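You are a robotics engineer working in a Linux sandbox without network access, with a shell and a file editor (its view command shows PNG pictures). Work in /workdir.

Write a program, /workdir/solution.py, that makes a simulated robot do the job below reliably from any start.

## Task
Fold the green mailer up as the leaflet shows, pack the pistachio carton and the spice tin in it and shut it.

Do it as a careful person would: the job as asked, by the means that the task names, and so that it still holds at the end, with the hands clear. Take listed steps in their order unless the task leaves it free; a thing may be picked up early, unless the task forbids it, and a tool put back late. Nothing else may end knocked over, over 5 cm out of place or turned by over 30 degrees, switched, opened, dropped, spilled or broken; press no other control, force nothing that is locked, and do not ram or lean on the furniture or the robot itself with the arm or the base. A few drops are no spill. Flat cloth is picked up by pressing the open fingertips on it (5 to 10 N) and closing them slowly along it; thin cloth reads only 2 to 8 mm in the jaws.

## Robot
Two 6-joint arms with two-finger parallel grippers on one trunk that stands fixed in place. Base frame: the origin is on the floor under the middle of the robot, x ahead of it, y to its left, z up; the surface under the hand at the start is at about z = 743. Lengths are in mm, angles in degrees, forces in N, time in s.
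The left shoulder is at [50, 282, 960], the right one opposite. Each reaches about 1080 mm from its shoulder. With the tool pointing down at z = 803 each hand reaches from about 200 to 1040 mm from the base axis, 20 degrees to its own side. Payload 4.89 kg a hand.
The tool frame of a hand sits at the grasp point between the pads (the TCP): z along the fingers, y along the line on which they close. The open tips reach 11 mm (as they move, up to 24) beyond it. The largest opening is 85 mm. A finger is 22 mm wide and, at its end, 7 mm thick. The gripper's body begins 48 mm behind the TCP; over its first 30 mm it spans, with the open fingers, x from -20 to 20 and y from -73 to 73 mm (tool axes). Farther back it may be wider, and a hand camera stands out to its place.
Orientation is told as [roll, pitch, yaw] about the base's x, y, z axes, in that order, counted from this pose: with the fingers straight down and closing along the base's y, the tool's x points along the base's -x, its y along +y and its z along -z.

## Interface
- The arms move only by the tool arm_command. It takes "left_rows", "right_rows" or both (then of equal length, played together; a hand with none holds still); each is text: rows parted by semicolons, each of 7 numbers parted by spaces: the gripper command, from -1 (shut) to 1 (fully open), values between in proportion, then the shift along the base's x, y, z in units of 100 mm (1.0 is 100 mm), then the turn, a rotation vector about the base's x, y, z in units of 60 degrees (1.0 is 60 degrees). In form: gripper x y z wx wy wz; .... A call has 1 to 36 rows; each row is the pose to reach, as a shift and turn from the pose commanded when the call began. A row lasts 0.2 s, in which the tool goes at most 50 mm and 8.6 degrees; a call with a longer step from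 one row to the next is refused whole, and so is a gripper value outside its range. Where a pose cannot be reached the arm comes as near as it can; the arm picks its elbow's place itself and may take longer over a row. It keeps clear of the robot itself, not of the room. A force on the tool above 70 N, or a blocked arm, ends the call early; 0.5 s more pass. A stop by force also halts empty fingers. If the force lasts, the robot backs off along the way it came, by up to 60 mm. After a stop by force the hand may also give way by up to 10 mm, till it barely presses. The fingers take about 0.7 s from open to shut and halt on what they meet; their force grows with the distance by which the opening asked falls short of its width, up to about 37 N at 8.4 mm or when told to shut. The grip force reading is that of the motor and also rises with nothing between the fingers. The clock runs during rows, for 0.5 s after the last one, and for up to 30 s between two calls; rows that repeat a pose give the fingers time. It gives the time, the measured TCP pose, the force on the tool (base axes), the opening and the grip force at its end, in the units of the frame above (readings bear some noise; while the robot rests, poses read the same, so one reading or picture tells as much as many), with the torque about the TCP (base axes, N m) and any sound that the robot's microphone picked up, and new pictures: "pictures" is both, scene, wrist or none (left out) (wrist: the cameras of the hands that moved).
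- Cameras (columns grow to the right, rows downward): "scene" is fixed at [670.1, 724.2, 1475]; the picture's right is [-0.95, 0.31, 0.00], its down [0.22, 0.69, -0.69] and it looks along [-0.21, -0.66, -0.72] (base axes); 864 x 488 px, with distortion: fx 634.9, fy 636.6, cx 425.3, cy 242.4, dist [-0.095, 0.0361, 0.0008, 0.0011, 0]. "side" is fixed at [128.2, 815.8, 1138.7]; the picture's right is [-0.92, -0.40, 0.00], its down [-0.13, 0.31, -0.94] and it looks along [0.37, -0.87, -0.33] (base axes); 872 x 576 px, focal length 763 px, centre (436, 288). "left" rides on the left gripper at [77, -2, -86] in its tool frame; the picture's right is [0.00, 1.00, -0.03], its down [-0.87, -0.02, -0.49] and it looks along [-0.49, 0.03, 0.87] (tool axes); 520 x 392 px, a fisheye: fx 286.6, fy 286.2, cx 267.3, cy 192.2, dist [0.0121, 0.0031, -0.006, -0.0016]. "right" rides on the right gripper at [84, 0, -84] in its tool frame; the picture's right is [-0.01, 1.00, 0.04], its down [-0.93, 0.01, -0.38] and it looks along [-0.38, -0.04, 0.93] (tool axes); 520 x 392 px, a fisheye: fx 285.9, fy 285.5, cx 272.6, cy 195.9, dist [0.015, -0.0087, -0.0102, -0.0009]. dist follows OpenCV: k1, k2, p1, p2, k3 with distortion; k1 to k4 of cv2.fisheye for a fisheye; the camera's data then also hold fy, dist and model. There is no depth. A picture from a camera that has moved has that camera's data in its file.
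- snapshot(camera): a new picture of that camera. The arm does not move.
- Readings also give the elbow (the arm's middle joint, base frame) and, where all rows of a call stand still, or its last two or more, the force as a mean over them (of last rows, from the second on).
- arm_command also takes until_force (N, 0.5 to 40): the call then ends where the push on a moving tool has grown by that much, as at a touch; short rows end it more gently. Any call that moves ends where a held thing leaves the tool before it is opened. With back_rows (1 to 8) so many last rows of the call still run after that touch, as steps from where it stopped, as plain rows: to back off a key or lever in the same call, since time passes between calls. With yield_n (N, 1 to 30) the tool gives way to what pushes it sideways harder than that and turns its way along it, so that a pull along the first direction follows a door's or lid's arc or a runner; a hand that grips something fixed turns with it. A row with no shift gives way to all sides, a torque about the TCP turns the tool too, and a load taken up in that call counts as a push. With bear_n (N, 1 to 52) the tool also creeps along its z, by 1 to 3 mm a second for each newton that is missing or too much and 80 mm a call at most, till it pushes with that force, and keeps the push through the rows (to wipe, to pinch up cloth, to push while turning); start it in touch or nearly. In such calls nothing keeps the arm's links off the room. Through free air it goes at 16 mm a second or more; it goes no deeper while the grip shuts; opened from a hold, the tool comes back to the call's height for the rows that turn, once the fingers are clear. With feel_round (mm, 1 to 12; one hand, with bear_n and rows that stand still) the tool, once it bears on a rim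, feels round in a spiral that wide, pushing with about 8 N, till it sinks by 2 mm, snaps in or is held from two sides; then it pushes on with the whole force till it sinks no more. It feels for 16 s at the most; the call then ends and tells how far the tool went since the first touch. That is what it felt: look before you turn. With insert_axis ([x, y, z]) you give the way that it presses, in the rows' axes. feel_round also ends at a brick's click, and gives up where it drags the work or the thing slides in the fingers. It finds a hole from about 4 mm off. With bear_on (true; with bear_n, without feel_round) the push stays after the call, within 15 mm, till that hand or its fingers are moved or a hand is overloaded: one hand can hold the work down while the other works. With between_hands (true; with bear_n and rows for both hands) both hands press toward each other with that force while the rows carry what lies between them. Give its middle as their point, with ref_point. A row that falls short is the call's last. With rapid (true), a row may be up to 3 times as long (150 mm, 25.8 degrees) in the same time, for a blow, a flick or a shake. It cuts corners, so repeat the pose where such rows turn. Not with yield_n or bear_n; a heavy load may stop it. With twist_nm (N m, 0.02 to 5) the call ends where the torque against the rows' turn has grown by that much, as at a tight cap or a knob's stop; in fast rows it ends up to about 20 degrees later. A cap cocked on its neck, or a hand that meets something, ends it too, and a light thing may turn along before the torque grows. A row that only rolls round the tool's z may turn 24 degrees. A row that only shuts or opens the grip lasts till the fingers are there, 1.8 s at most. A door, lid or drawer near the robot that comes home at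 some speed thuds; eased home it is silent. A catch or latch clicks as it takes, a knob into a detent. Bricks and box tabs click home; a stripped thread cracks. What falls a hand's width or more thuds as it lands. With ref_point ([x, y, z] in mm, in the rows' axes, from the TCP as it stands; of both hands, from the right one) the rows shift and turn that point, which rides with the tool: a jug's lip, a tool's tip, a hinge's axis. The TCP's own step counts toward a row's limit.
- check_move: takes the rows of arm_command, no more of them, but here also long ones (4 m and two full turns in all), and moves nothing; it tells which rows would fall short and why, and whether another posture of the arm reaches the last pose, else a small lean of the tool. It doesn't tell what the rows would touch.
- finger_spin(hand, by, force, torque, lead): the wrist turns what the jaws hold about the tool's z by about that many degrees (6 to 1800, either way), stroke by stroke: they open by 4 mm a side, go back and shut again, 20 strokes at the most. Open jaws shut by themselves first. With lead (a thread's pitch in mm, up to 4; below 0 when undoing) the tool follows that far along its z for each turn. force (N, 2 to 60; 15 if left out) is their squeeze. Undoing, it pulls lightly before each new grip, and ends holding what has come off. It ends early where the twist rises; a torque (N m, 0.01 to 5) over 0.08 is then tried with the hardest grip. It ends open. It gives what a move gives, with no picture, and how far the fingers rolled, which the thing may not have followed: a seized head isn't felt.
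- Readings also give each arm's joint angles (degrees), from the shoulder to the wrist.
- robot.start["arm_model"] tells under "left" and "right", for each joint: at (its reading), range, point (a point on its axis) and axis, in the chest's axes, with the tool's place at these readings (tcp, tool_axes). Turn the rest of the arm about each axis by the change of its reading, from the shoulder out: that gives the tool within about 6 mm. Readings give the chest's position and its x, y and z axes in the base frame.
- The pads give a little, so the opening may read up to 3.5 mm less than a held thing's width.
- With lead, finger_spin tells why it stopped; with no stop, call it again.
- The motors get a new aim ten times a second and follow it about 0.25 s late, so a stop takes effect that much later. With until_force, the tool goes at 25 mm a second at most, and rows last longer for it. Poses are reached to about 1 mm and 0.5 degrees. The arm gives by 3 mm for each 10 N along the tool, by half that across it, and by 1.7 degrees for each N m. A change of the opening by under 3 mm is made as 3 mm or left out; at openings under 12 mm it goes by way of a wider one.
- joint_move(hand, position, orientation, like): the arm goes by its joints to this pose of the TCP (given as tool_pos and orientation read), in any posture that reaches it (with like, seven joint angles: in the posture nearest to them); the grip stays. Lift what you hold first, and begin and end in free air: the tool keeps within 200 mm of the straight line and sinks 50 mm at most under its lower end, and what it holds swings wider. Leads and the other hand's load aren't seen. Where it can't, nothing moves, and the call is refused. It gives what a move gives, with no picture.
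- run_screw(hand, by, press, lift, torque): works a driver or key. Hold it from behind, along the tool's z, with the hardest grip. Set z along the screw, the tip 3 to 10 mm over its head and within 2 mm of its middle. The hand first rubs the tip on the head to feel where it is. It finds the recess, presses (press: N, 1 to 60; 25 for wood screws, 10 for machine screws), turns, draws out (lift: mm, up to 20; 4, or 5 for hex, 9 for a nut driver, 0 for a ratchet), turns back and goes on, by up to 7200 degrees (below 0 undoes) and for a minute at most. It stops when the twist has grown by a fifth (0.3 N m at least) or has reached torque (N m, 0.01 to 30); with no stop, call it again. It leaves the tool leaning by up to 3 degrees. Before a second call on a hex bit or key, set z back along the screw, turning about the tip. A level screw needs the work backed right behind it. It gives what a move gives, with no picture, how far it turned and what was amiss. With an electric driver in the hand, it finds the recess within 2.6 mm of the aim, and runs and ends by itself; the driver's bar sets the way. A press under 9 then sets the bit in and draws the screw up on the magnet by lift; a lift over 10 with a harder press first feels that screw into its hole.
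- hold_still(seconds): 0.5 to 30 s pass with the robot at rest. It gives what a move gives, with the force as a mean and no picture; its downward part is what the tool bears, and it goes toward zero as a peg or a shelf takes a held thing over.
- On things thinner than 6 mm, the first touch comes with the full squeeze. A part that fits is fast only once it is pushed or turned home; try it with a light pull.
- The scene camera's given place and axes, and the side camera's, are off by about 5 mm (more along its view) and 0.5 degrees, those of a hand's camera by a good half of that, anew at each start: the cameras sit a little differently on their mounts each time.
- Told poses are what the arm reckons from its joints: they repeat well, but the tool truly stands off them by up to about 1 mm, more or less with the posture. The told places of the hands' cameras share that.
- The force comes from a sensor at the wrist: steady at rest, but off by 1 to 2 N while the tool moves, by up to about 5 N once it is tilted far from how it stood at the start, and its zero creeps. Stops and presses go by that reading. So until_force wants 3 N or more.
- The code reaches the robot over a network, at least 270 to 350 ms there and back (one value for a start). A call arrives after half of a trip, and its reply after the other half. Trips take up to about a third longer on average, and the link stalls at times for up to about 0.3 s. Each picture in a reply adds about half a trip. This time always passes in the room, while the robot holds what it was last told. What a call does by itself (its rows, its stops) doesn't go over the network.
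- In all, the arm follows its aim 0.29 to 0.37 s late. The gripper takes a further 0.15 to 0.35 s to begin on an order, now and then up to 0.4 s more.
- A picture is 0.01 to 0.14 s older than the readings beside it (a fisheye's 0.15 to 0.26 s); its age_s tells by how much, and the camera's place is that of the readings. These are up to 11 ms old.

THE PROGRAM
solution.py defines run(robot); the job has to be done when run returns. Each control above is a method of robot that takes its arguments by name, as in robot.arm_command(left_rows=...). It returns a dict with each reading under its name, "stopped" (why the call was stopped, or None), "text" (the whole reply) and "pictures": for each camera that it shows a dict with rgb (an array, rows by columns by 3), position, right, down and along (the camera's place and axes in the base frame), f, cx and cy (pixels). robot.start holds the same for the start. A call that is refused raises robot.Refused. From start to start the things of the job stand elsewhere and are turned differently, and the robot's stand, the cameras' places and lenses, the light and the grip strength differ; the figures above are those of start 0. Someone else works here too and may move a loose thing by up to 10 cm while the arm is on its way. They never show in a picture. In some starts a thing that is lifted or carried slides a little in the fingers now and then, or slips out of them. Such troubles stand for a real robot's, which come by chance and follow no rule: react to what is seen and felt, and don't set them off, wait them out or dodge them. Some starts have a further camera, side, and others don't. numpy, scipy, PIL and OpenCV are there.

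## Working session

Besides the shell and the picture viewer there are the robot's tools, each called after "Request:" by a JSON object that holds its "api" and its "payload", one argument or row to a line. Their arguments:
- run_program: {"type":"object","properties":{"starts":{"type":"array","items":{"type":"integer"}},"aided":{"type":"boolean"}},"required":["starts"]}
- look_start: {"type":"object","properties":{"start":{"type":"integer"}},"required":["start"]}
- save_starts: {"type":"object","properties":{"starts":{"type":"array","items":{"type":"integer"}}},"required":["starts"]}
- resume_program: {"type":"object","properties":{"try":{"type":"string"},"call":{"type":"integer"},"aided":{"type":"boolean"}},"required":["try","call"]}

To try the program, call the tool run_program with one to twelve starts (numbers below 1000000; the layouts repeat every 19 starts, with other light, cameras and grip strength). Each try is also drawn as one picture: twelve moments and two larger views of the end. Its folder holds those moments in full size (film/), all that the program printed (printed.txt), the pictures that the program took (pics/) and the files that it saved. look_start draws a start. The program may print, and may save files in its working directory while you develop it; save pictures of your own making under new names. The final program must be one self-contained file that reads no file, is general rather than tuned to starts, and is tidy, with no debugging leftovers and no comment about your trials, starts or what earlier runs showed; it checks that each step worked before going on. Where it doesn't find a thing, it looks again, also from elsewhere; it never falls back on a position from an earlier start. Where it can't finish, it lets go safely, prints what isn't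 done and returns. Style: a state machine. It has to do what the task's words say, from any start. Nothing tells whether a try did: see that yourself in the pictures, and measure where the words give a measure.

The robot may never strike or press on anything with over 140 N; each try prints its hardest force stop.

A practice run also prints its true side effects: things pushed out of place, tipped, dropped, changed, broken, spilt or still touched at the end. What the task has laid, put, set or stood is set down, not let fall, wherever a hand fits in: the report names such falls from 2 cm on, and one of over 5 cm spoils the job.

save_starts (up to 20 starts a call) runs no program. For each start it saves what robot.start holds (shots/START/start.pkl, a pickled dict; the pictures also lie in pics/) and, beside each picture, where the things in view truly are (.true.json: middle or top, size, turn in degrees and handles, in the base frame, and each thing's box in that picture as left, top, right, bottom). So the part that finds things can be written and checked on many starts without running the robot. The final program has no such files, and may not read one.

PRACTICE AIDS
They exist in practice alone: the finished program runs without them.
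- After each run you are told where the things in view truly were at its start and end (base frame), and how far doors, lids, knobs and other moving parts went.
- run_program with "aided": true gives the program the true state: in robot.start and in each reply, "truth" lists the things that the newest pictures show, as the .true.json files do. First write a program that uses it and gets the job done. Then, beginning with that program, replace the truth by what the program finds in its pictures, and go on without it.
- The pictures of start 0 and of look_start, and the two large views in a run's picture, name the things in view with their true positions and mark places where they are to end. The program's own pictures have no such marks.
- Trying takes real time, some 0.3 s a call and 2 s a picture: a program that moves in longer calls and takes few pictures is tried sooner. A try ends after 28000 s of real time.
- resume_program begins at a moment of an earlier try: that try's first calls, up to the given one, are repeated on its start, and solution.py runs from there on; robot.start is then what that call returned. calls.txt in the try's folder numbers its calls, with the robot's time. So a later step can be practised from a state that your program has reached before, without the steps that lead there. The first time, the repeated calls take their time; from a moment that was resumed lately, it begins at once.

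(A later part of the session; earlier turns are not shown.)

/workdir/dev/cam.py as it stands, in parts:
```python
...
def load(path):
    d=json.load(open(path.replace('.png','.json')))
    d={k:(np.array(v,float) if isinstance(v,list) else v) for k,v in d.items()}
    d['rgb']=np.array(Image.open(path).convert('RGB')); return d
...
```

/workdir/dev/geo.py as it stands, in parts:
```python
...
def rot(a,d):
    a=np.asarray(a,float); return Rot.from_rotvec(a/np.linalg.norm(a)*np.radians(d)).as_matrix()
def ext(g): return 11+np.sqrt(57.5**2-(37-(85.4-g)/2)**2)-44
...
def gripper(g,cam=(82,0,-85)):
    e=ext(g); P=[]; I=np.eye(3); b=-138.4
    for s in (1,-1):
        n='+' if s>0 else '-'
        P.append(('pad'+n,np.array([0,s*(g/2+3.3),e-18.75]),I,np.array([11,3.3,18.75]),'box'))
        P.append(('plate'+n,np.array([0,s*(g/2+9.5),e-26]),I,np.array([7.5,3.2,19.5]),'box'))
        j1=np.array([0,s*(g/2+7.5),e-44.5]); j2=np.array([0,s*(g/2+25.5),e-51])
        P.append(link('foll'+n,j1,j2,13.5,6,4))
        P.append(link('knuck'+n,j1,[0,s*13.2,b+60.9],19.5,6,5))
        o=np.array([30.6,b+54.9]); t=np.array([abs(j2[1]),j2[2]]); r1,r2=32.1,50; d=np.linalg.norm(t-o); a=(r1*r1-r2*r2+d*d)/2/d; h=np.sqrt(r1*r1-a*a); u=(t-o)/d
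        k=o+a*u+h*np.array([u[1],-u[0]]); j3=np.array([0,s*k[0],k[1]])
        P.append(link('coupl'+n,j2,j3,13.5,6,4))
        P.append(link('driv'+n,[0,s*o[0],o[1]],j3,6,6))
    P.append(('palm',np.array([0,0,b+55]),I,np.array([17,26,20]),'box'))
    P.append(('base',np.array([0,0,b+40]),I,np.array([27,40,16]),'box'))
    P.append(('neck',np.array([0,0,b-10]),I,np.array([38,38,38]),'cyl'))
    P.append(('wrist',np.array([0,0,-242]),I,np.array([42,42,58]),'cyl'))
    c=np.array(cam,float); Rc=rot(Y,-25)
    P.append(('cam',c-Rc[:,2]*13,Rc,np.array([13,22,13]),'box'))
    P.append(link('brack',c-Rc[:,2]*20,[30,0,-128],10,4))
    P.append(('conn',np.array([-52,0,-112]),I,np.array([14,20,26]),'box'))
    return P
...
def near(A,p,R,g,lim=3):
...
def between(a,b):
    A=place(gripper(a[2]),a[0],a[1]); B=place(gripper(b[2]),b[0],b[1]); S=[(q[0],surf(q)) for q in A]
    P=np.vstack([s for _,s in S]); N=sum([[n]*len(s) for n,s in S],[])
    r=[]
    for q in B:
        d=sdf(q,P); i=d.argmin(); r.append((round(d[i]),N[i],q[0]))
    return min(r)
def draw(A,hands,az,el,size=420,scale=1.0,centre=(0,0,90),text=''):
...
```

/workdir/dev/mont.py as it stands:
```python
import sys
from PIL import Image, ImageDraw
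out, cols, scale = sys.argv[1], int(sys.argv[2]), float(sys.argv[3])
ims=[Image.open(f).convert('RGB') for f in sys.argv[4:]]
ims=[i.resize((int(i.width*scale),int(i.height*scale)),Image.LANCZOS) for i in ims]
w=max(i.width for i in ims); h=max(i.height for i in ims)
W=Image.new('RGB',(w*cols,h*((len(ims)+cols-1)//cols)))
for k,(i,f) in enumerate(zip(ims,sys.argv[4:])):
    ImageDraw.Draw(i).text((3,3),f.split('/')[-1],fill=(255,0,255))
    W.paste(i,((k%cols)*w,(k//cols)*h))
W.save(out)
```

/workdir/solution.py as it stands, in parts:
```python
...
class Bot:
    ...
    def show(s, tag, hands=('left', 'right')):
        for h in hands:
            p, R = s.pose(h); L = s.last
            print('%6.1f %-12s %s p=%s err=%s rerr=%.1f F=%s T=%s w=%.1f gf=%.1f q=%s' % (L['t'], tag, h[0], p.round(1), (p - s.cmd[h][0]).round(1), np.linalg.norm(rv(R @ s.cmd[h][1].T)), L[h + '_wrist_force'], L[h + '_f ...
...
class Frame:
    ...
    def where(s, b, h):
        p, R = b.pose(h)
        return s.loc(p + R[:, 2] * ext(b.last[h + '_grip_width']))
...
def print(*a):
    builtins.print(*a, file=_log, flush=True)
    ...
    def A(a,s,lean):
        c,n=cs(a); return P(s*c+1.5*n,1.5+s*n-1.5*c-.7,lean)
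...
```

View /workdir/v/a.png

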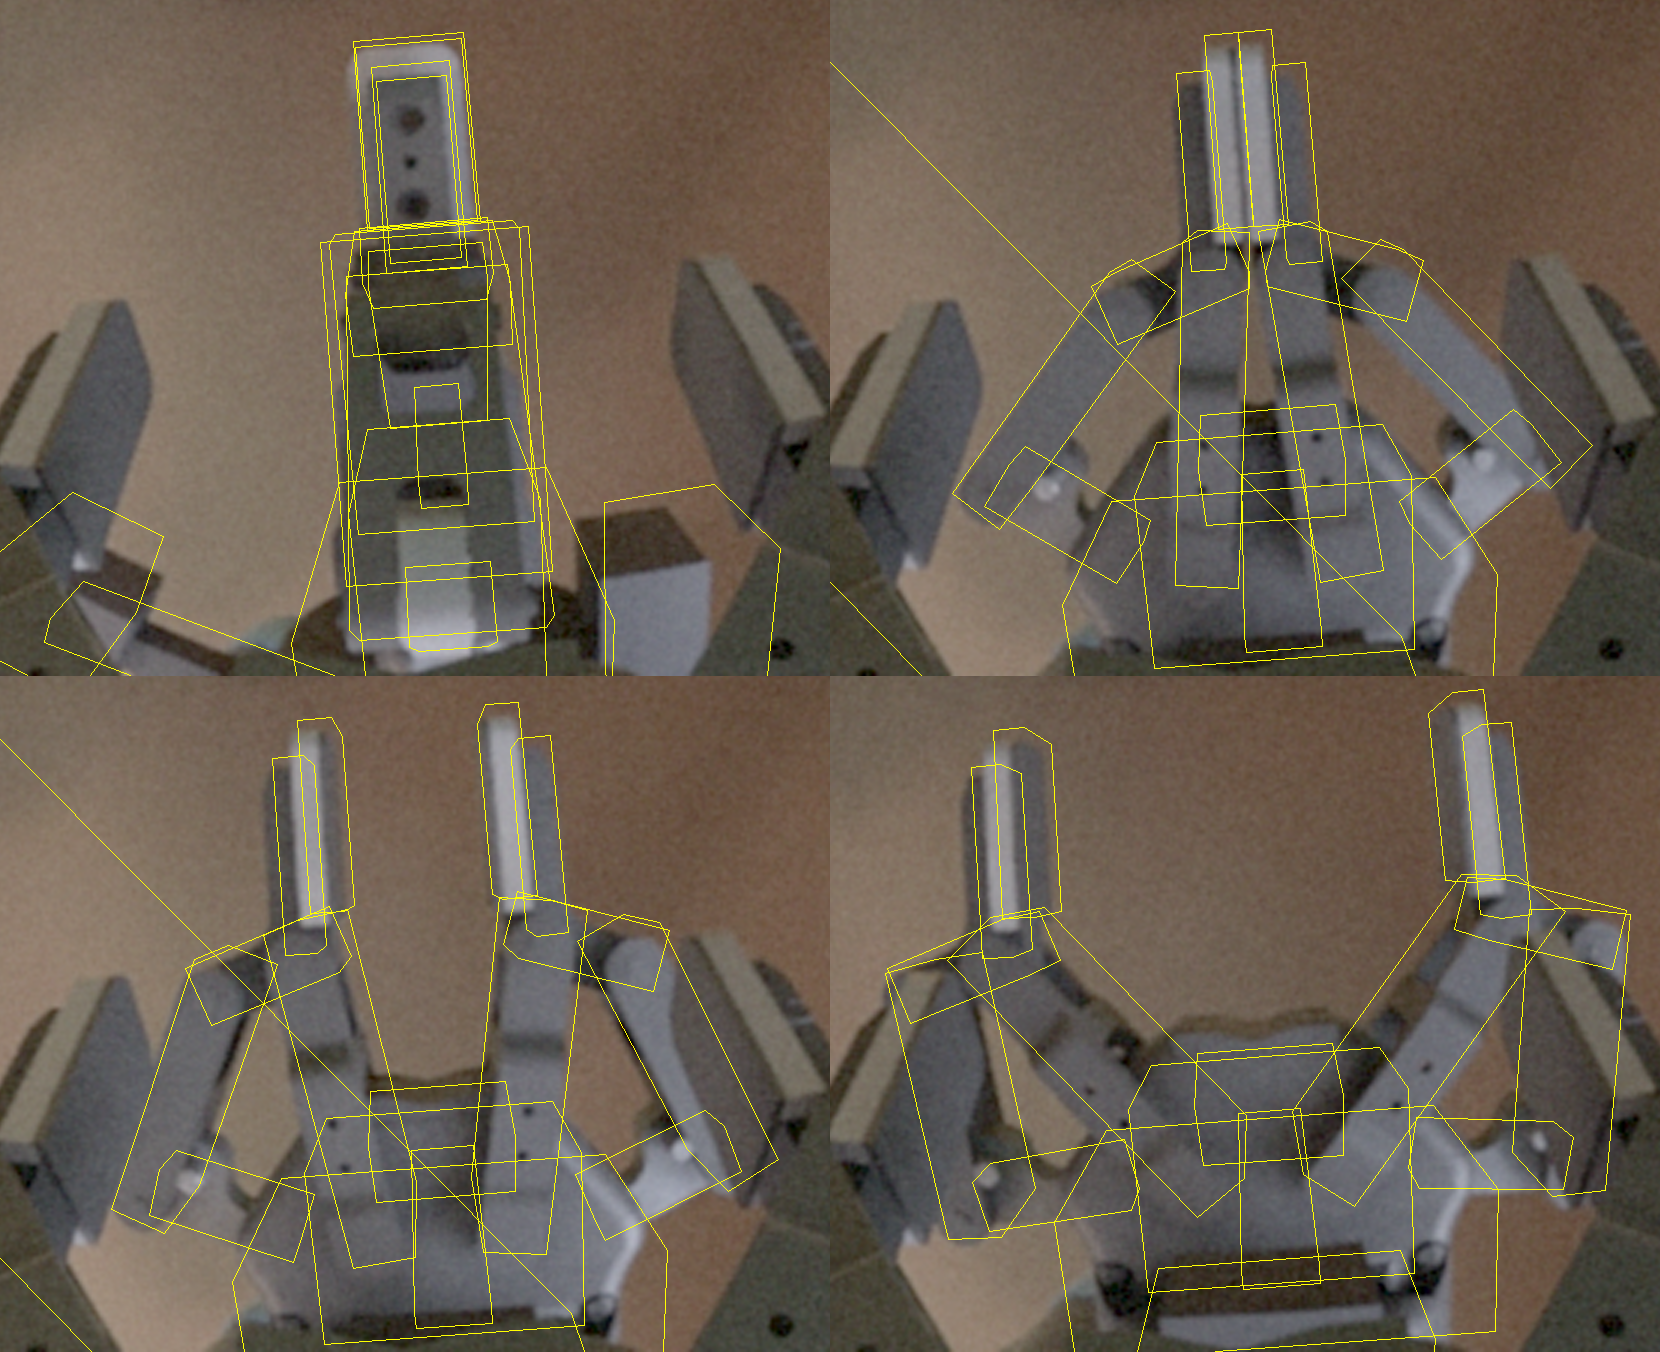

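View /workdir/v/b.png

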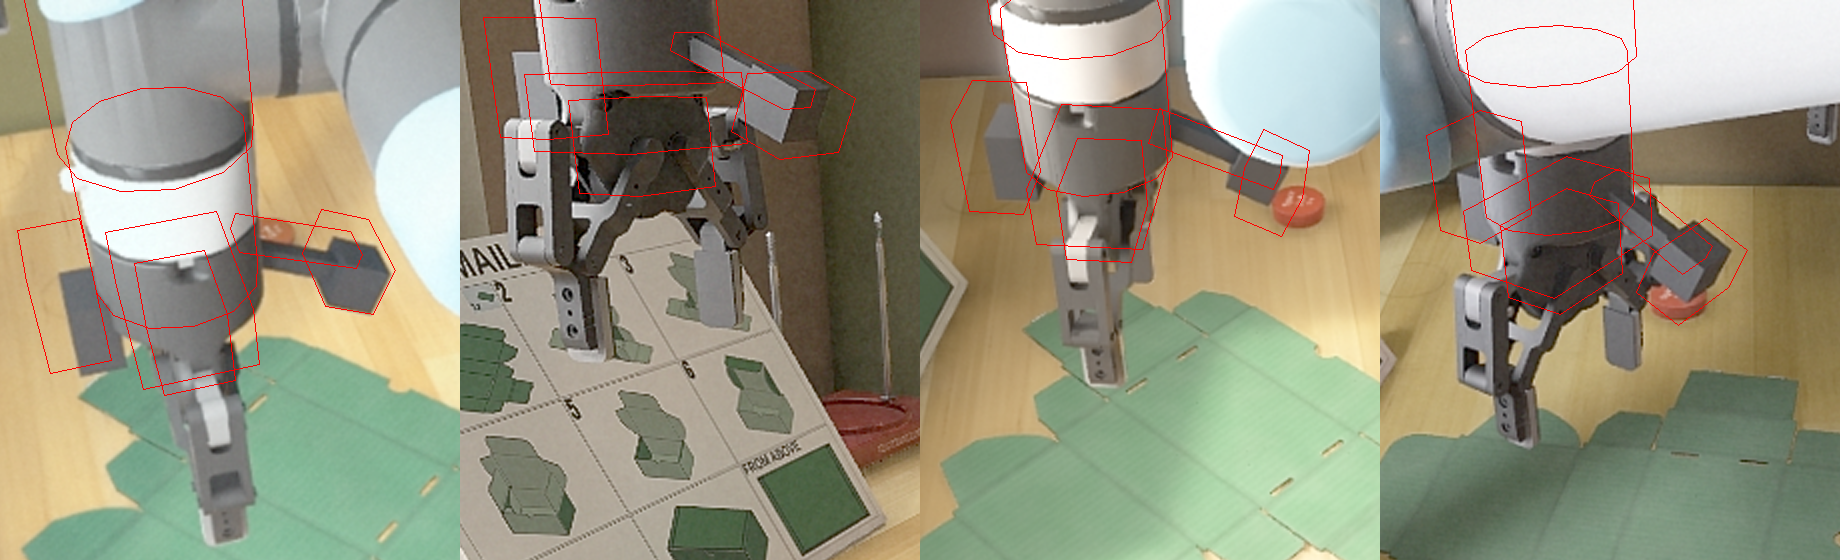

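```bash
cd /workdir && python3 - <<'EOF'
s=open('dev/geo.py').read()
s=s.replace("np.array([-52,0,-112]),I,np.array([14,20,26])","np.array([-46,0,-100]),I,np.array([10,13,22])").replace("c-Rc[:,2]*13,Rc,np.array([13,22,13])","c-Rc[:,2]*12,Rc,np.array([14,19,13])").replace("np.array([0,0,b+55]),I,np.array([17,26,20])","np.array([0,0,b+56]),I,np.array([17,24,21])")
open('dev/geo.py','w').write(s)
EOF
mkdir -p src && cat > src/a_head.py <<'EOF'
"""Folds the green mailer, packs the pistachio carton and the spice tin in it and shuts it."""
import cv2
import numpy as np
from scipy import ndimage, optimize
from scipy.spatial.transform import Rotation

X, Y, Z = np.eye(3)
DOWN = np.diag([-1.0, 1.0, -1.0])
RIGHT, LEFT = 1, -1
NAME = {RIGHT: "right", LEFT: "left"}


class Failed(Exception):
    """A step did not work."""


def turn(axis, degrees):
    return Rotation.from_rotvec(np.asarray(axis, float) * degrees, degrees=True).as_matrix()


def turn_vector(matrix):
    return Rotation.from_matrix(matrix).as_rotvec(degrees=True)


def unit(degrees):
    return np.array([np.cos(np.radians(degrees)), np.sin(np.radians(degrees))])


def wrap(degrees, period=360.0):
    return (degrees + period / 2) % period - period / 2


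def steps(first, last, size):
    return np.linspace(first, last, max(2, int(np.ceil(abs(last - first) / size)) + 1))


class Frame:
    """A frame on the table top, turned by yaw about the base's z."""

    def __init__(self, origin, yaw):
        self.origin = np.array(origin, float)
        self.yaw = float(yaw)
        self.axes = turn(Z, yaw)

    def to_base(self, points):
        return np.asarray(points, float) @ self.axes.T + self.origin

    def from_base(self, points):
        return (np.asarray(points, float) - self.origin) @ self.axes

    def moved(self, x=0.0, y=0.0, yaw=0.0, z=0.0):
        return Frame(self.to_base([x, y, z]), self.yaw + yaw)


EOF
cat > src/c_arms.py <<'EOF'
# ---------------------------------------------------------------------------------------------
# The arms
# ---------------------------------------------------------------------------------------------

PAD_HALF_WIDTH, PAD_THICKNESS = 10.5, 6.3
GIVE_DOWN, GIVE_ACROSS = 0.32, 0.37  # mm for each newton at the fingertips


def pose(x, y, z, camera=-90.0, out=0.0, back=0.0, grip=0.0):
    """A hand's pose in a frame on the table; for the left hand, x and all angles are mirrored.

    x, y, z is the point between the fingertips, camera the bearing of the hand's camera, out and
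    back how far the wrist leans toward +x and +y, and grip the opening.
    """
    return np.array([x, y, z, camera, out, back, grip], float)


def shifted(start, x=0.0, y=0.0, z=0.0, grip=None):
    result = start + [x, y, z, 0, 0, 0, 0]
    if grip is not None:
        result[6] = grip
    return result


def tool_axes(camera, out, back):
    return turn([-back, out, 0], 1) @ turn(Z, camera + 180) @ DOWN


def tip_reach(grip):
    """How far the fingertips stand beyond the TCP; the fingers swing on 57.5 mm links."""
    return np.sqrt(57.5 ** 2 - (grip / 2 - 5.7) ** 2) - 33.0


def touching(point, normal, camera=-90.0, out=0.0, back=0.0):
    """The pose in which the shut fingertips, beside the point, just touch a plane.

    The normal points from the fingers into the plane.
    """
    normal = np.asarray(normal, float)
    x, y, _ = np.abs(normal @ tool_axes(camera, out, back))
    return pose(*(point - normal * (PAD_HALF_WIDTH * x + PAD_THICKNESS * y)), camera, out, back)


class Arms:
    """Moves both hands along paths of poses given in self.frame."""

    def __init__(self, robot):
        self.robot = robot
        self.reading = robot.start
        self.frame = Frame([0, 0, 0], -90)
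        self.aim = {}
        for hand in NAME:
            self.aim[hand] = (*self.tool(hand), min(85.0, self.opening(hand)))

    def tool(self, hand):
        angles = self.reading[NAME[hand] + "_orientation"]
        axes = Rotation.from_euler("xyz", angles, degrees=True).as_matrix() @ DOWN
        return np.array(self.reading[NAME[hand] + "_tool_pos"], float), axes

    def opening(self, hand):
        return self.reading[NAME[hand] + "_grip_width"]

    def force(self, hand):
        return np.array(self.reading[NAME[hand] + "_wrist_force"]) @ self.frame.axes * [hand, 1, 1]

    def to_tool(self, hand, where):
        axes = np.diag([hand, 1, 1]) @ tool_axes(*where[3:6]) @ np.diag([1, hand, 1])
        axes = self.frame.axes @ axes
        tip = self.frame.to_base(where[:3] * [hand, 1, 1])
        return tip - axes[:, 2] * tip_reach(where[6]), axes, where[6]

    def to_pose(self, hand, position, axes, grip):
        tip = self.frame.from_base(position + axes[:, 2] * tip_reach(grip)) * [hand, 1, 1]
        axes = np.diag([hand, 1, 1]) @ self.frame.axes.T @ axes @ np.diag([1, hand, 1])
        wrist = -axes[:, 2]
        aside = np.hypot(wrist[0], wrist[1]) + 1e-9
        out, back = wrist[:2] / aside * np.degrees(np.arctan2(aside, wrist[2]))
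        upright = turn([back, -out, 0], 1) @ axes
        camera = wrap(np.degrees(np.arctan2(upright[1, 0], upright[0, 0])) + 70) - 70
        return pose(*tip, camera, out, back, grip)

    def at(self, hand):
        """Where the hand is."""
        return self.to_pose(hand, *self.tool(hand), self.opening(hand))

    def sent(self, hand):
        """Where the hand was told to be."""
        return self.to_pose(hand, *self.aim[hand])

    def move(self, hand, *path, **options):
        return self.move_both({hand: path}, **options)

    def move_both(self, paths, speed=200.0, **options):
        """Runs the hands' paths together, pose by pose. Returns why it stopped early, or None."""
        rows = self.sample(paths, speed)
        for first in range(0, len(rows), 20):
            part = rows[first:first + 20]
            texts = {NAME[hand] + "_rows": "; ".join(self.row_text(hand, row[hand]) for row in part)
                     for hand in paths}
            self.reading = self.robot.arm_command(**texts, **options)
            self.aim.update(part[-1])
            if self.reading["stopped"]:
                for hand in NAME:
                    self.aim[hand] = (*self.tool(hand), self.aim[hand][2])
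                return self.reading["stopped"]
        return None

    def sample(self, paths, speed):
        rows = []
        here = {hand: self.sent(hand) for hand in paths}
        for index in range(max(len(path) for path in paths.values())):
            there = {hand: path[min(index, len(path) - 1)] for hand, path in paths.items()}
            count = 1.0
            for hand in paths:
                change = there[hand] - here[hand]
                count = max(count, np.linalg.norm(change[:3]) / (0.2 * speed),
                            (abs(change[3]) + np.linalg.norm(change[4:6])) / 8.3,
                            abs(change[6]) / (0.2 * min(speed, 100.0)))
            count = int(np.ceil(count))
            for share in np.arange(1, count + 1) / count:
                rows.append({hand: self.to_tool(hand, here[hand] + share * (there[hand] - here[hand]))
                             for hand in paths})
            here = there
        return rows

    def row_text(self, hand, target):
        position, axes, grip = target
        shift = (position - self.aim[hand][0]) / 100
        twist = turn_vector(axes @ self.aim[hand][1].T) / 60
        return " ".join("%.5f" % value for value in (np.clip(grip / 42.5 - 1, -1, 1), *shift, *twist))


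EOF
cat > src/e_job.py <<'EOF'
# ---------------------------------------------------------------------------------------------
# The job
# ---------------------------------------------------------------------------------------------

HALF_LENGTH, HALF_DEPTH, WALL, MID = 93.2, 56.5, 61.0, 1.5
PARK = pose(230, -40, 200)


class Job:
    def __init__(self, robot):
        self.robot = robot
        self.arms = Arms(robot)

    # Holding and prying ------------------------------------------------------------------------

    def park(self, *hands):
        arms = self.arms
        paths = {}
        for hand in hands or NAME:
            here = arms.sent(hand)
            wrist = -tool_axes(*here[3:6])[:, 2]
            clear = shifted(here, *(wrist * np.clip(120 - here[2], 0, 90)))
            paths[hand] = [clear, PARK]
        arms.move_both(paths)

    def hold(self, hand, spot, force):
        """Presses the fingertips on the card with that force; the hand stands just above the spot."""
        arms = self.arms
        free = arms.force(hand)[2]
        lean = spot[4:6]
        skew = -0.11 * np.sin(np.radians(2 * lean))
        target = shifted(spot, *(skew * force), -GIVE_DOWN * force)
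        arms.move(hand, spot, target, speed=30)
        for _ in range(3):
            missing = force - (arms.force(hand)[2] - free)
            if abs(missing) < 0.2 * force:
                return
            target = shifted(target, z=-np.clip(GIVE_DOWN * missing, -5, 5))
            arms.move(hand, target, speed=30)
        raise Failed("the hand does not bear on the card")

    def pry(self, hand, hinge, outward, length, angle, push):
        """Lifts a flat panel by pushing at its free edge while the finger follows it upward."""
        arms = self.arms
        outward = np.asarray(outward, float)
        camera = 0 if outward[1] else -90

        def on_edge(radius, degrees, level):
            c, s = unit(degrees)
            point = np.append(hinge + outward * (radius * c + MID * s + PAD_THICKNESS),
                              level + radius * s + MID * (1 - c))
            return pose(*point, camera)

        arms.move(hand, on_edge(length + 9, 0, 60), on_edge(length + 9, 0, 8))
        free = arms.force(hand)
        arms.move(hand, on_edge(length + 7, 0, -2.5), speed=25)
        level = arms.at(hand)[2] - 0.3
        for depth in (1.5, 3.5, 5.5, 7.5):
            arms.move(hand, on_edge(length - depth, 0, level), speed=20)
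            if (arms.force(hand) - free)[:2] @ outward > 2.5:
                break
        else:
            raise Failed("the finger does not meet the card's edge")
        radius = (arms.at(hand)[:2] - hinge) @ outward - PAD_THICKNESS
        path = [on_edge(radius - GIVE_ACROSS * push * np.interp(a, [0, 8], [0.6, 1]), a, level)
                for a in steps(0, angle, 4)]
        arms.move(hand, *path, speed=80)
        pressing = (arms.force(hand) - free) @ np.append(outward * unit(angle)[0], unit(angle)[1])
        path = [on_edge(radius - GIVE_ACROSS * push * np.interp(a, [0.5 * angle, angle], [0.2, 1]), a, level)
                for a in steps(angle, 0.5 * angle, 6)]
        arms.move(hand, *path, on_edge(radius + 12, 0.45 * angle, level), speed=80)
        return pressing > 0.3 * push

    def hold_side_panel(self, hand, force=20):
        """Holds the blank by the side panel that lies flat on this hand's side."""
        spot = pose(188, 0, 5.5, camera=0, out=15, grip=64)
        self.arms.move(hand, shifted(spot, x=20, z=80), shifted(spot, z=8))
        self.hold(hand, spot, force)

    # The walls ---------------------------------------------------------------------------------

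    def crease_back_wall(self, hand):
        """Holds the back wall flat and lifts the floor, which bends the crease between them."""
        arms, other = self.arms, -hand
        spot = touching([15, 82, 3], -Z, camera=0, out=30)
        arms.move(other, shifted(spot, z=100), shifted(spot, z=8))
        self.hold(other, spot, 28)
        lifted = self.pry(hand, np.array([-25, HALF_DEPTH]), -Y[:2], 173.5, 48, 7)
        arms.move_both({hand: [shifted(arms.sent(hand), y=-10, z=60)],
                        other: [shifted(arms.sent(other), z=100)]})
        return lifted

    def fold_back_wall(self, hand, angle):
        arms, other = self.arms, -hand
        spot = pose(188, 0, 5.5, camera=0, out=15, grip=64)
        rocking = [shifted(spot, y=92 * (1 - unit(a)[0]), z=92 * unit(a)[1]) for a in (60, 40, 30, 20, 10, 4)]
        arms.move(other, *rocking[:2])
        arms.move(other, *rocking[2:], speed=60)
        self.hold(other, spot, 22)

        def behind(a):
            c, s = unit(a)
            radius = np.interp(a, [100, 150], [205, 110])
            x, out = np.interp(a, [100, 150], [52, 10]), np.interp(a, [100, 150], [58, 20])
            point = np.array([x, HALF_DEPTH + radius * c + MID * s, MID + radius * s - MID * c])
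            return touching(point, [0, -s, c], camera=-180, out=out)

        start = behind(5.5)
        arms.move(hand, shifted(start, x=130, y=-60, z=150), shifted(start, x=70, z=100), shifted(start, x=50))
        arms.move(hand, start, speed=80)
        for a0, a1 in ((8, 25), (30, 45), (50, 70), (75, 100), (105, 140), (145, angle)):
            arms.move(hand, *[behind(a) for a in steps(a0, a1, 6)], speed=110)
        arms.move(hand, *[behind(a) for a in steps(angle, 65, 8)], speed=140)
        arms.move(hand, shifted(arms.sent(hand), x=130, z=30), pose(230, 0, 230, -140, 30))

    def fold_front_wall(self, hand, angle):
        arms, other = self.arms, -hand
        spot = touching([68, 20, 3], -Z, out=40)
        arms.move(other, shifted(arms.sent(other), z=100), shifted(spot, x=80, y=-30, z=100), shifted(spot, y=-20, z=20), shifted(spot, z=8))
        self.hold(other, spot, 34)
        lifted = self.pry(hand, np.array([-28, -HALF_DEPTH]), -Y[:2], 60.5, 56, 11)

        def before(a):
            c, s = unit(a)
            radius = np.interp(a, [15, 50], [44, 48])
            back, out = np.interp(a, [70, 150], [-42, 0]), np.interp(a, [70, 150], [0, 15])
            point = np.array([25, -HALF_DEPTH - radius * c - MID * s, MID + radius * s - MID * c])
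            return touching(point, [0, s, c], camera=0, out=out, back=back - 8 * (a > 70) * (a - 70) / 80)

        start = before(16)
        arms.move(hand, shifted(start, y=-35, z=20), shifted(start, y=-30))
        arms.move(hand, start, speed=60)
        for a0, a1 in ((20, 45), (50, 90), (95, 130), (135, angle)):
            arms.move(hand, *[before(a) for a in steps(a0, a1, 10)], speed=60)
        arms.move(hand, *[before(a) for a in steps(angle, 60, 12)], speed=80)
        arms.move(hand, shifted(arms.sent(hand), y=-30, z=20))
        arms.move(other, shifted(spot, z=10), shifted(spot, x=10, y=-20, z=25))

    def fold_ears(self, hand, angle):
        arms = self.arms
        self.hold_side_panel(-hand)

        def outside(a, end):
            """end is 1 for the back ear and -1 for the front ear."""
            c, s = unit(a)
            radius = 41
            out = np.interp(a, [45, 130], [45, 0]) if end > 0 else 0
            back = np.interp(a, [45, 130], [0, -25]) if end > 0 else 0
            point = np.array([90 + radius * c + MID * s, end * (HALF_DEPTH + 2 - radius * s + MID * c), 20 if end > 0 else 26])
            return touching(point, [-s, -end * c, 0], out=out, back=back)

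        for end in (1, -1):
            start = outside(-20, end)
            arms.move(hand, shifted(start, x=70, z=90), shifted(start, x=35, z=10), start)
            for a0, a1 in ((-10, 45), (50, 90), (95, 130), (135, angle)):
                arms.move(hand, *[outside(a, end) for a in steps(a0, a1, 12)], speed=60)
            arms.move(hand, *[outside(a, end) for a in steps(angle, 55, 15)], speed=80)
            arms.move(hand, shifted(arms.sent(hand), x=40, z=30))
        self.park()

    def raise_side(self, hand):
        arms, other = self.arms, -hand
        spot = touching([25, -8, 3], -Z, out=12, back=-5)
        arms.move(other, shifted(spot, x=30, y=-25, z=130), shifted(spot, z=8))
        self.hold(other, spot, 30)
        lifted = self.pry(hand, np.array([157.0, 0]), X[:2], 64, 68, 8)

        def under(outer, inner, reach, out):
            c, s = unit(outer + inner)
            x, z = np.array([HALF_LENGTH, MID]) + WALL * unit(outer) + reach * unit(outer + inner)
            return touching(np.array([x + MID * s, -6, z - MID * c]), [-s, 0, c], out=out)

        start = under(0, 13, 52, 42)
        arms.move(hand, shifted(start, x=35, z=20), shifted(start, x=30))
        arms.move(hand, start, speed=60)
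        arms.move(hand, under(0, 25, 48, 42), under(10, 35, 46, 42), under(20, 38, 46, 42), speed=60)
        arms.move(hand, *[under(a, 38, 46, 42) for a in steps(30, 60, 10)], speed=80)
        arms.move(hand, *[under(a, 38, 46, 42 - (a - 60) / 2) for a in steps(70, 90, 10)], speed=80)
        arms.move(hand, under(90, 50, 46, 20), under(90, 62, 46, 15), speed=60)

        def astride(inner, gap):
            """The inner finger bears on the inner wall, the outer one stands gap off the outer wall."""
            c, s = unit(90 + inner)
            out = np.interp(inner, [100, 150], [15, 0])
            edge = np.array([86.4, 62.6]) + 41 * unit(90 + inner) + MID * np.array([s, -c])
            across = unit(-out)
            grip = (np.array([HALF_LENGTH + MID + gap, 55]) - edge) @ across
            x, z = edge + across * grip / 2
            return pose(x, -6, z, out=out, grip=grip)

        for inner, gap in ((65, 12), (80, 10), (95, 6), (110, 3), (125, 2), (140, 1), (155, 1), (170, 1), (180, 0)):
            arms.move(hand, astride(inner, gap), speed=30)
        arms.move(hand, shifted(arms.sent(hand), grip=0))
        arms.move(hand, shifted(arms.sent(hand), grip=30))
        arms.move(hand, shifted(arms.sent(hand), z=60))
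        self.park()


EOF
cat > dev/hooks.py <<'EOF'
# ---- dev hooks
import sys, pickle, builtins, re, traceback
np.set_printoptions(suppress=True, linewidth=200)
_log = open('log.txt', 'w'); _rec = []
def log(*a): builtins.print(*a, file=_log, flush=True)
SHORT = {'front wall':'F','back wall':'B','lid':'Lid','tuck flap':'T','left lid wing':'WL','right lid wing':'WR','left front ear':'eFL','right front ear':'eFR','left back ear':'eBL','right back ear':'eBR','left outer wall':'oL','left wall top':'tL','left inner wall':'iL','right outer wall':'oR','right wall top':'tR','right inner wall':'iR'}
class Spy:
    def __init__(s, robot):
        s.r = robot; s.start = robot.start; s.Refused = robot.Refused; s.job = None; s.T = {}; s.n = 0; s.take(robot.start)
    def take(s, rep):
        s.now = {o['name'].replace('green mailer ', ''): o for o in rep.get('truth') or []}; s.T.update(s.now)
    def __getattr__(s, name):
        def call(**kw):
            rep = getattr(s.r, name)(**kw); s.take(rep); s.n += 1
            f = sys._getframe(1); tags = []
            while f:
                if f.f_code.co_name not in ('move', 'move_both', 'run', 'main', '<lambda>') and f.f_globals is globals(): tags.append(f.f_code.co_name)
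                f = f.f_back
            a = s.job.arms
            _rec.append(dict(n=s.n, call=name, tag='<'.join(tags[:2]), hands=[h for h in NAME if NAME[h] + '_rows' in kw], frame=(a.frame.origin.copy(), a.frame.yaw), cam=kw.get('camera'), truth=s.now,
                rep={k: v for k, v in rep.items() if k not in ('pictures', 'truth')}))
            return rep
        return call
def true_frame(spy, z=None):
    T = spy.now; m = T['green mailer']
    src = [(0, 0)]; dst = [m['centre'][:2]]
    for n, p in (('front wall', (0, -56.5)), ('back wall', (0, 56.5)), ('left outer wall', (-93.2, 0)), ('right outer wall', (93.2, 0))):
        if n in T: src.append(p); dst.append(T[n]['pivot'][:2])
    src = np.array(src, float); dst = np.array(dst); yaw = m['yaw']
    if len(src) > 2:
        a = (src - src.mean(0)) @ [1, 1j]; b = (dst - dst.mean(0)) @ [1, 1j]
        yaw = (yaw + 2 * np.degrees(np.angle((b * a.conj()).sum()))) / 3
    o = (dst - src @ turn(Z, yaw)[:2, :2].T).mean(0)
    return Frame([*o, m['foot_top_z'][0] - .3 if z is None else z], yaw)
def run(robot):
    spy = Spy(robot); job = spy.job = Job(spy)
    try: main(job, spy)
    except Exception: log(traceback.format_exc()[-900:])
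    pickle.dump(_rec, open('rec.pkl', 'wb'))
EOF
cat > dev/show.py <<'EOF'
"""show.py [run] [from:to] [draw n,n,..]"""
import sys,pickle,glob,os,re
sys.path.insert(0,'/workdir/dev'); import geo, numpy as np
from scipy.spatial.transform import Rotation
from PIL import Image
SHORT = {'front wall':'F','back wall':'B','lid':'Lid','tuck flap':'T','left lid wing':'WL','right lid wing':'WR','left front ear':'eFL','right front ear':'eFR','left back ear':'eBL','right back ear':'eBR','left outer wall':'oL','left wall top':'tL','left inner wall':'iL','right outer wall':'oR','right wall top':'tR','right inner wall':'iR'}
def rundir(k):
    ds=sorted(glob.glob('/workdir/runs/*'),key=lambda d:int(os.path.basename(d).split('_')[0]))
    return ds[k] if k<0 else [d for d in ds if int(os.path.basename(d).split('_')[0])==k][0]
if __name__=='__main__':
    a=sys.argv[1:]+['']*3; d=rundir(int(a[0] or -1)); lo,hi=[int(v) for v in (a[1] or '0:9999').split(':')]; dr=[int(v) for v in a[2].split(',') if v]
    rec=pickle.load(open(d+'/rec.pkl','rb')); A={}; shown={}; ims=[]; last=None; lasttag=''; f=lambda v,p=0:','.join('%.*f'%(p,x) for x in np.round(v,p)+0.)
    for r in rec:
        T=r['truth']; rep=r['rep']; o,yaw=r['frame']; R=geo.rot(geo.Z,yaw)
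        for n,k in SHORT.items():
            if n in T: A[k]=T[n]['now']
        if not lo<=r['n']<=hi and r['n'] not in dr: continue
        if 'left_tool_pos' not in rep: continue
        m=T.get('green mailer'); s=''; om,Rm=o,R
        if m:
            e=np.r_[(R.T@(np.array(m['centre'])-o))[:2],m['yaw']-yaw,m['tilt']]
            if np.abs(e).max()>1.5: om=np.r_[m['centre'][:2],o[2]]; Rm=geo.rot(geo.Z,m['yaw'])
            if last is None or np.abs(e-last).max()>.9: s+=' M(%s)'%f(e); last=e
        H={}; t=''
        for h,n in ((-1,'left'),(1,'right')):
            Q=Rotation.from_euler('xyz',rep[n+'_orientation'],degrees=True).as_matrix()@np.diag([-1.,1,-1]); g=min(85,rep[n+'_grip_width']); p=np.array(rep[n+'_tool_pos'])
            H[h]=(Rm.T@(p-om),Rm.T@Q,g)
            if h in r['hands']: t+=' %s(%s g%.0f F%s %s)'%(n[0].upper(),f(R.T@(p+Q[:,2]*geo.ext(g)-o)),g,f(R.T@rep[n+'_wrist_force']),' '.join(geo.near(A,*H[h],lim=1.5)) if A else '')
        b=geo.between(H[1],H[-1])
        if b[0]<20: t+=' HANDS%s'%(b,)
        ch=' '.join('%s=%.0f'%(k,v) for k,v in A.items() if abs(v-shown.get(k,0))>=1.5); shown.update({k:v for k,v in A.items() if abs(v-shown.get(k,0))>=1.5})
        extra=[l for l in rep['text'].split('\n') if not re.match(r'(t:|left_|right_|chest|left joints|right joints)',l)]
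        if lo<=r['n']<=hi: print(r['n'],(r['tag'] if r['tag']!=lasttag else '')+t,ch+s,*[l[:150] for l in extra]); lasttag=r['tag']
        if r['n'] in dr:
            ims.append(np.vstack([geo.draw(A,[H[-1],H[1]],az,el,text=str(r['n']),size=380,scale=.9) for az,el in ((-90,12),(0,12))]))
    print(open(d+'/log.txt').read()[-2500:])
    if ims: Image.fromarray(np.hstack(ims)).save('/workdir/v/a.png')
EOF
cat > dev/main.py <<'EOF'
def main(job, spy):
    def see():
        spy.snapshot(camera='side'); job.arms.frame = true_frame(spy)
    see(); job.park()
    log(job.crease_back_wall(RIGHT))
    job.fold_back_wall(RIGHT, 165); job.park(); see()
    job.fold_front_wall(RIGHT, 160); job.park(); see()
EOF
cat > mk <<'EOF'
#!/bin/bash
cd /workdir; cat src/[a-y]_*.py dev/hooks.py dev/main.py > solution.py; python3 -m py_compile solution.py
EOF
chmod +x mk; ./mk
```

```text
(no output)
```

Request:
{"api": "run_program", "payload": {
  "starts": [1],
  "aided": true
}}

```text
start 1: the program ran to its end; ended at 114 s after 50 calls; force stops 0; side effects: none; picture: runs/012_start1/film.png
truly, at the start (base frame, mm): green mailer middle [484.0, 28.0, 751.0], turned -85.0 degrees; pistachio carton middle [472.0, 373.0, 759.0], turned 35.0 degrees; green mailer inside top [488.0, 28.0, 753.0], turned -85.0 degrees; spice tin middle [543.0, -266.0, 758.0], turned -43.0 degrees; green mailer right inner wall middle [499.0, -163.0, 751.0], turned to 0.0 degrees (shut 90.0, open 0.0); green mailer right wall top middle [496.0, -130.0, 751.0], turned to 0.0 degrees (shut 90.0, open 0.0); green mailer right outer wall middle [494.0, -96.0, 751.0], turned to -0.0 degrees (shut 90.0, open 0.0); green mailer right back ear middle [578.0, -80.0, 751.0],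 turned to 0.0 degrees (shut 90.0, open 0.0); green mailer left lid wing middle [648.0, 145.0, 751.0], turned to 0.0 degrees (shut 90.0, open 0.0); mailer leaflet middle [883.0, 101.0, 882.0], turned -78.0 degrees; green mailer right front ear middle [408.0, -94.0, 751.0], turned to -0.0 degrees (shut 90.0, open 0.0); green mailer left back ear middle [560.0, 149.0, 751.0], turned to 0.0 degrees (shut 90.0, open 0.0); green mailer right lid wing middle [665.0, -63.0, 751.0], turned to 0.0 degrees (shut 90.0, open 0.0); green mailer left inner wall middle [469.0, 218.0, 751.0], turned to 0.0 degrees (shut 90.0, open 0.0); green mailer back wall middle [571.0, 35.0, 751.0], turned to -0.0 degrees (shut 90.0, open 0.0); green mailer left wall top middle [471.0, 185.0, 751.0], turned to 0.0 degrees (shut 90.0, open 0.0)
truly, at the end (base frame, mm): green mailer middle [489.0, 25.0, 751.0], turned -85.0 degrees; pistachio carton middle [472.0, 373.0, 759.0], turned 35.0 degrees; green mailer inside top [493.0, 26.0, 753.0], turned -85.0 degrees; spice tin middle [543.0, -266.0, 758.0], turned -43.0 degrees; green mailer left lid wing middle [554.0, 137.0, 864.0], turned to -0.1 degrees (shut 90.0, open 0.0); green mailer right lid wing middle [574.0, -71.0, 864.0], turned to 0.0 degrees (shut 90.0, open 0.0); green mailer right inner wall middle [507.0, -165.0, 751.0], turned to 0.0 degrees (shut 90.0, open 0.0); green mailer left inner wall middle [470.0, 216.0, 751.0], turned to 0.1 degrees (shut 90.0, open 0.0); green mailer right wall top middle [504.0, -132.0, 751.0], turned to -0.0 degrees (shut 90.0, open 0.0); green mailer left wall top middle [473.0, 183.0, 751.0], turned to -0.1 degrees (shut 90.0, open 0.0); green mailer right outer wall middle [500.0, -98.0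, 751.0], turned to 0.0 degrees (shut 90.0, open 0.0); green mailer right front ear middle [414.0, -97.0, 754.0], turned to -0.0 degrees (shut 90.0, open 0.0); green mailer left outer wall middle [477.0, 149.0, 751.0], turned to 0.0 degrees (shut 90.0, open 0.0); green mailer left back ear middle [544.0, 146.0, 779.0], turned to -1.2 degrees (shut 90.0, open 0.0); green mailer right back ear middle [566.0, -83.0, 779.0], turned to -1.2 degrees (shut 90.0, open 0.0); green mailer left front ear middle [392.0, 132.0, 754.0], turned to 1.3 degrees (shut 90.0, open 0.0)
truly, parts that move: green mailer right inner wall turns from 90 (shut) to 0 (open) degrees: 0 at the start, 0 to 0 on the way, 0 at the end; green mailer right wall top turns from 90 (shut) to 0 (open) degrees: 0 at the start, 0 to 0 on the way, -0 at the end; green mailer right outer wall turns from 90 (shut) to 0 (open) degrees: -0 at the start, -0 to 2.9 on the way, 0 at the end; green mailer right back ear turns from 90 (shut) to 0 (open) degrees: 0 at the start, -1.2 to 0 on the way, -1.2 at the end; green mailer left lid wing turns from 90 (shut) to 0 (open) degrees: 0 at the start, -0.1 to 0.1 on the way, -0.1 at the end; green mailer right front ear turns from 90 (shut) to 0 (open) degrees: -0 at the start, -0 to -0 on the way, -0 at the end; green mailer left back ear turns from 90 (shut) to 0 (open) degrees: 0 at the start, -6.9 to 0.3 on the way, -1.2 at the end; green mailer right lid wing turns from 90 (shut) to 0 (open) degrees: 0 at the start, 0 to 0 on the way, 0 at the end
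```

```bash
cd /workdir && python3 dev/show.py
```

```text
2 park L(-230,-40,200 g0 F0,0,0 ) R(230,-40,200 g0 F0,0,0 )  M(0,0,0,0)
3 crease_back_wall L(-15,82,16 g0 F1,0,1 ) 
4 hold<crease_back_wall L(-15,82,8 g0 F-7,-3,22 pad-/B:-0 pad+/B:-0)  M(1,0,0,0)
5  L(-15,82,8 g0 F-9,-5,28 pad-/B:-0 pad+/B:-0) 
6 pry<crease_back_wall R(-25,-133,8 g0 F0,0,1 ) 
7  R(-25,-131,0 g0 F-1,-3,6 pad+/table:-0) 
8  R(-25,-122,0 g0 F1,-2,0 pad-/F:-3 pad+/table:-0) 
9  R(-25,-122,0 g0 F-1,-5,0 pad-/F:-3 pad-/table:-0)  M(1,1,0,0)
10  R(-25,-66,127 g0 F0,-4,2 ) B=44 oR=3 F=7 oL=4 M(1,17,0,44)
11  R(-25,-122,67 g0 F0,1,0 ) B=11 F=1 M(1,2,-1,11)
12 crease_back_wall L(-13,82,97 g0 F1,0,0 ) R(-25,-131,128 g0 F0,0,0 ) oR=1 oL=1 M(2,2,-1,11)
13 fold_back_wall L(-188,21,65 g65 F0,1,1 ) 
14  L(-188,0,12 g65 F0,0,0 )  M(2,0,-1,0)
15 hold<fold_back_wall L(-188,0,5 g66 F0,-3,19 pad+/iL:-1 pad-/iL:-1) 
16 fold_back_wall R(118,98,150 g0 F0,1,0 ) 
17  R(102,261,10 g0 F0,2,1 pad+/table:1) 
18  R(53,262,10 g0 F2,3,0 foll-/T:-1 knuck-/T:0 pad+/table:1)  M(2,1,0,0)
19  R(52,247,77 g0 F0,2,-1 pad-/T:-4 pad+/T:-4) B=25 Lid=3 M(2,1,0,2)
20  R(52,210,138 g0 F1,3,0 pad+/T:-5 plate+/T:-5) B=36 tL=3 iL=3 Lid=7 M(1,1,0,8)
21  R(53,136,190 g0 F0,3,-1 pad+/T:-5 pad-/T:-3) B=60 Lid=10 M(0,0,0,9)
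22  R(53,30,205 g0 F1,3,0 plate-/T:-2) B=94 oL=3
23  R(19,-36,92 g0 F0,1,2 pad-/Lid:0) B=135 tL=-0 iL=0 oL=0 Lid=8 M(1,1,0,0)
24  R(10,-47,38 g0 F0,2,4 pad+/Lid:-1 pad-/Lid:-0) B=140 eBL=-7 Lid=47
25  R(52,153,183 g0 F0,2,0 ) B=76 eBL=-1 Lid=22
26  R(230,0,230 g0 F0,1,0 ) 
27 park L(-206,-1,69 g54 F0,0,0 ) R(230,0,230 g0 F0,1,1 )  stopped in row 3 (left hand): the held thing left the tool; the commanded pose is now the measured one
29 fold_front_wall L(-68,0,27 g0 F1,0,1 )  M(0,0,0,0)
30  L(-68,20,15 g0 F1,0,0 conn/WL:-2) B=70 M(0,1,-1,0)
31 hold<fold_front_wall L(-67,20,6 g0 F-7,-2,26 pad+/floor:-2 plate+/floor:-1 conn/WL:-2 pad+/table:1)  M(1,1,-1,0)
32  L(-67,20,6 g0 F-7,-4,35 pad+/floor:-2 plate+/floor:-1 conn/WL:-2 pad+/table:1) 
33 pry<fold_front_wall R(-16,-127,68 g0 F0,0,0 ) 
34  R(-28,-133,8 g0 F0,0,0 ) 
35  R(-28,-131,0 g0 F1,-3,6 pad+/table:-0) 
36  R(-28,-123,0 g0 F0,-2,4 pad-/F:-2 pad+/table:-0) 
37  R(-28,-122,0 g0 F0,-5,2 pad-/F:-3 pad-/table:-0) 
38  R(-28,-95,46 g0 F-1,-1,0 ) F=6 M(1,2,0,0)
39  R(-28,-129,30 g0 F-1,0,0 ) 
40 fold_front_wall R(25,-131,7 g0 F0,0,0 )  M(2,1,0,0)
41  R(25,-101,8 g0 F1,-1,0 pad+/F:-1 plate+/F:-0) F=2 M(2,3,0,0)
42  R(25,-96,30 g0 F0,-1,-2 ) F=5
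43  R(25,-64,50 g0 F0,-1,-1 ) 
44  R(25,-31,43 g0 F0,0,0 ) 
45  R(25,-13,23 g0 F0,0,0 ) 
46  R(25,-87,40 g0 F0,0,-1 ) 
47  R(25,-117,59 g0 F0,0,-1 ) 
48  L(-78,0,32 g0 F1,0,0 ) 
49 park L(-230,-39,201 g0 F0,-1,0 ) R(230,-40,200 g0 F-1,-1,1 ) 
True
```

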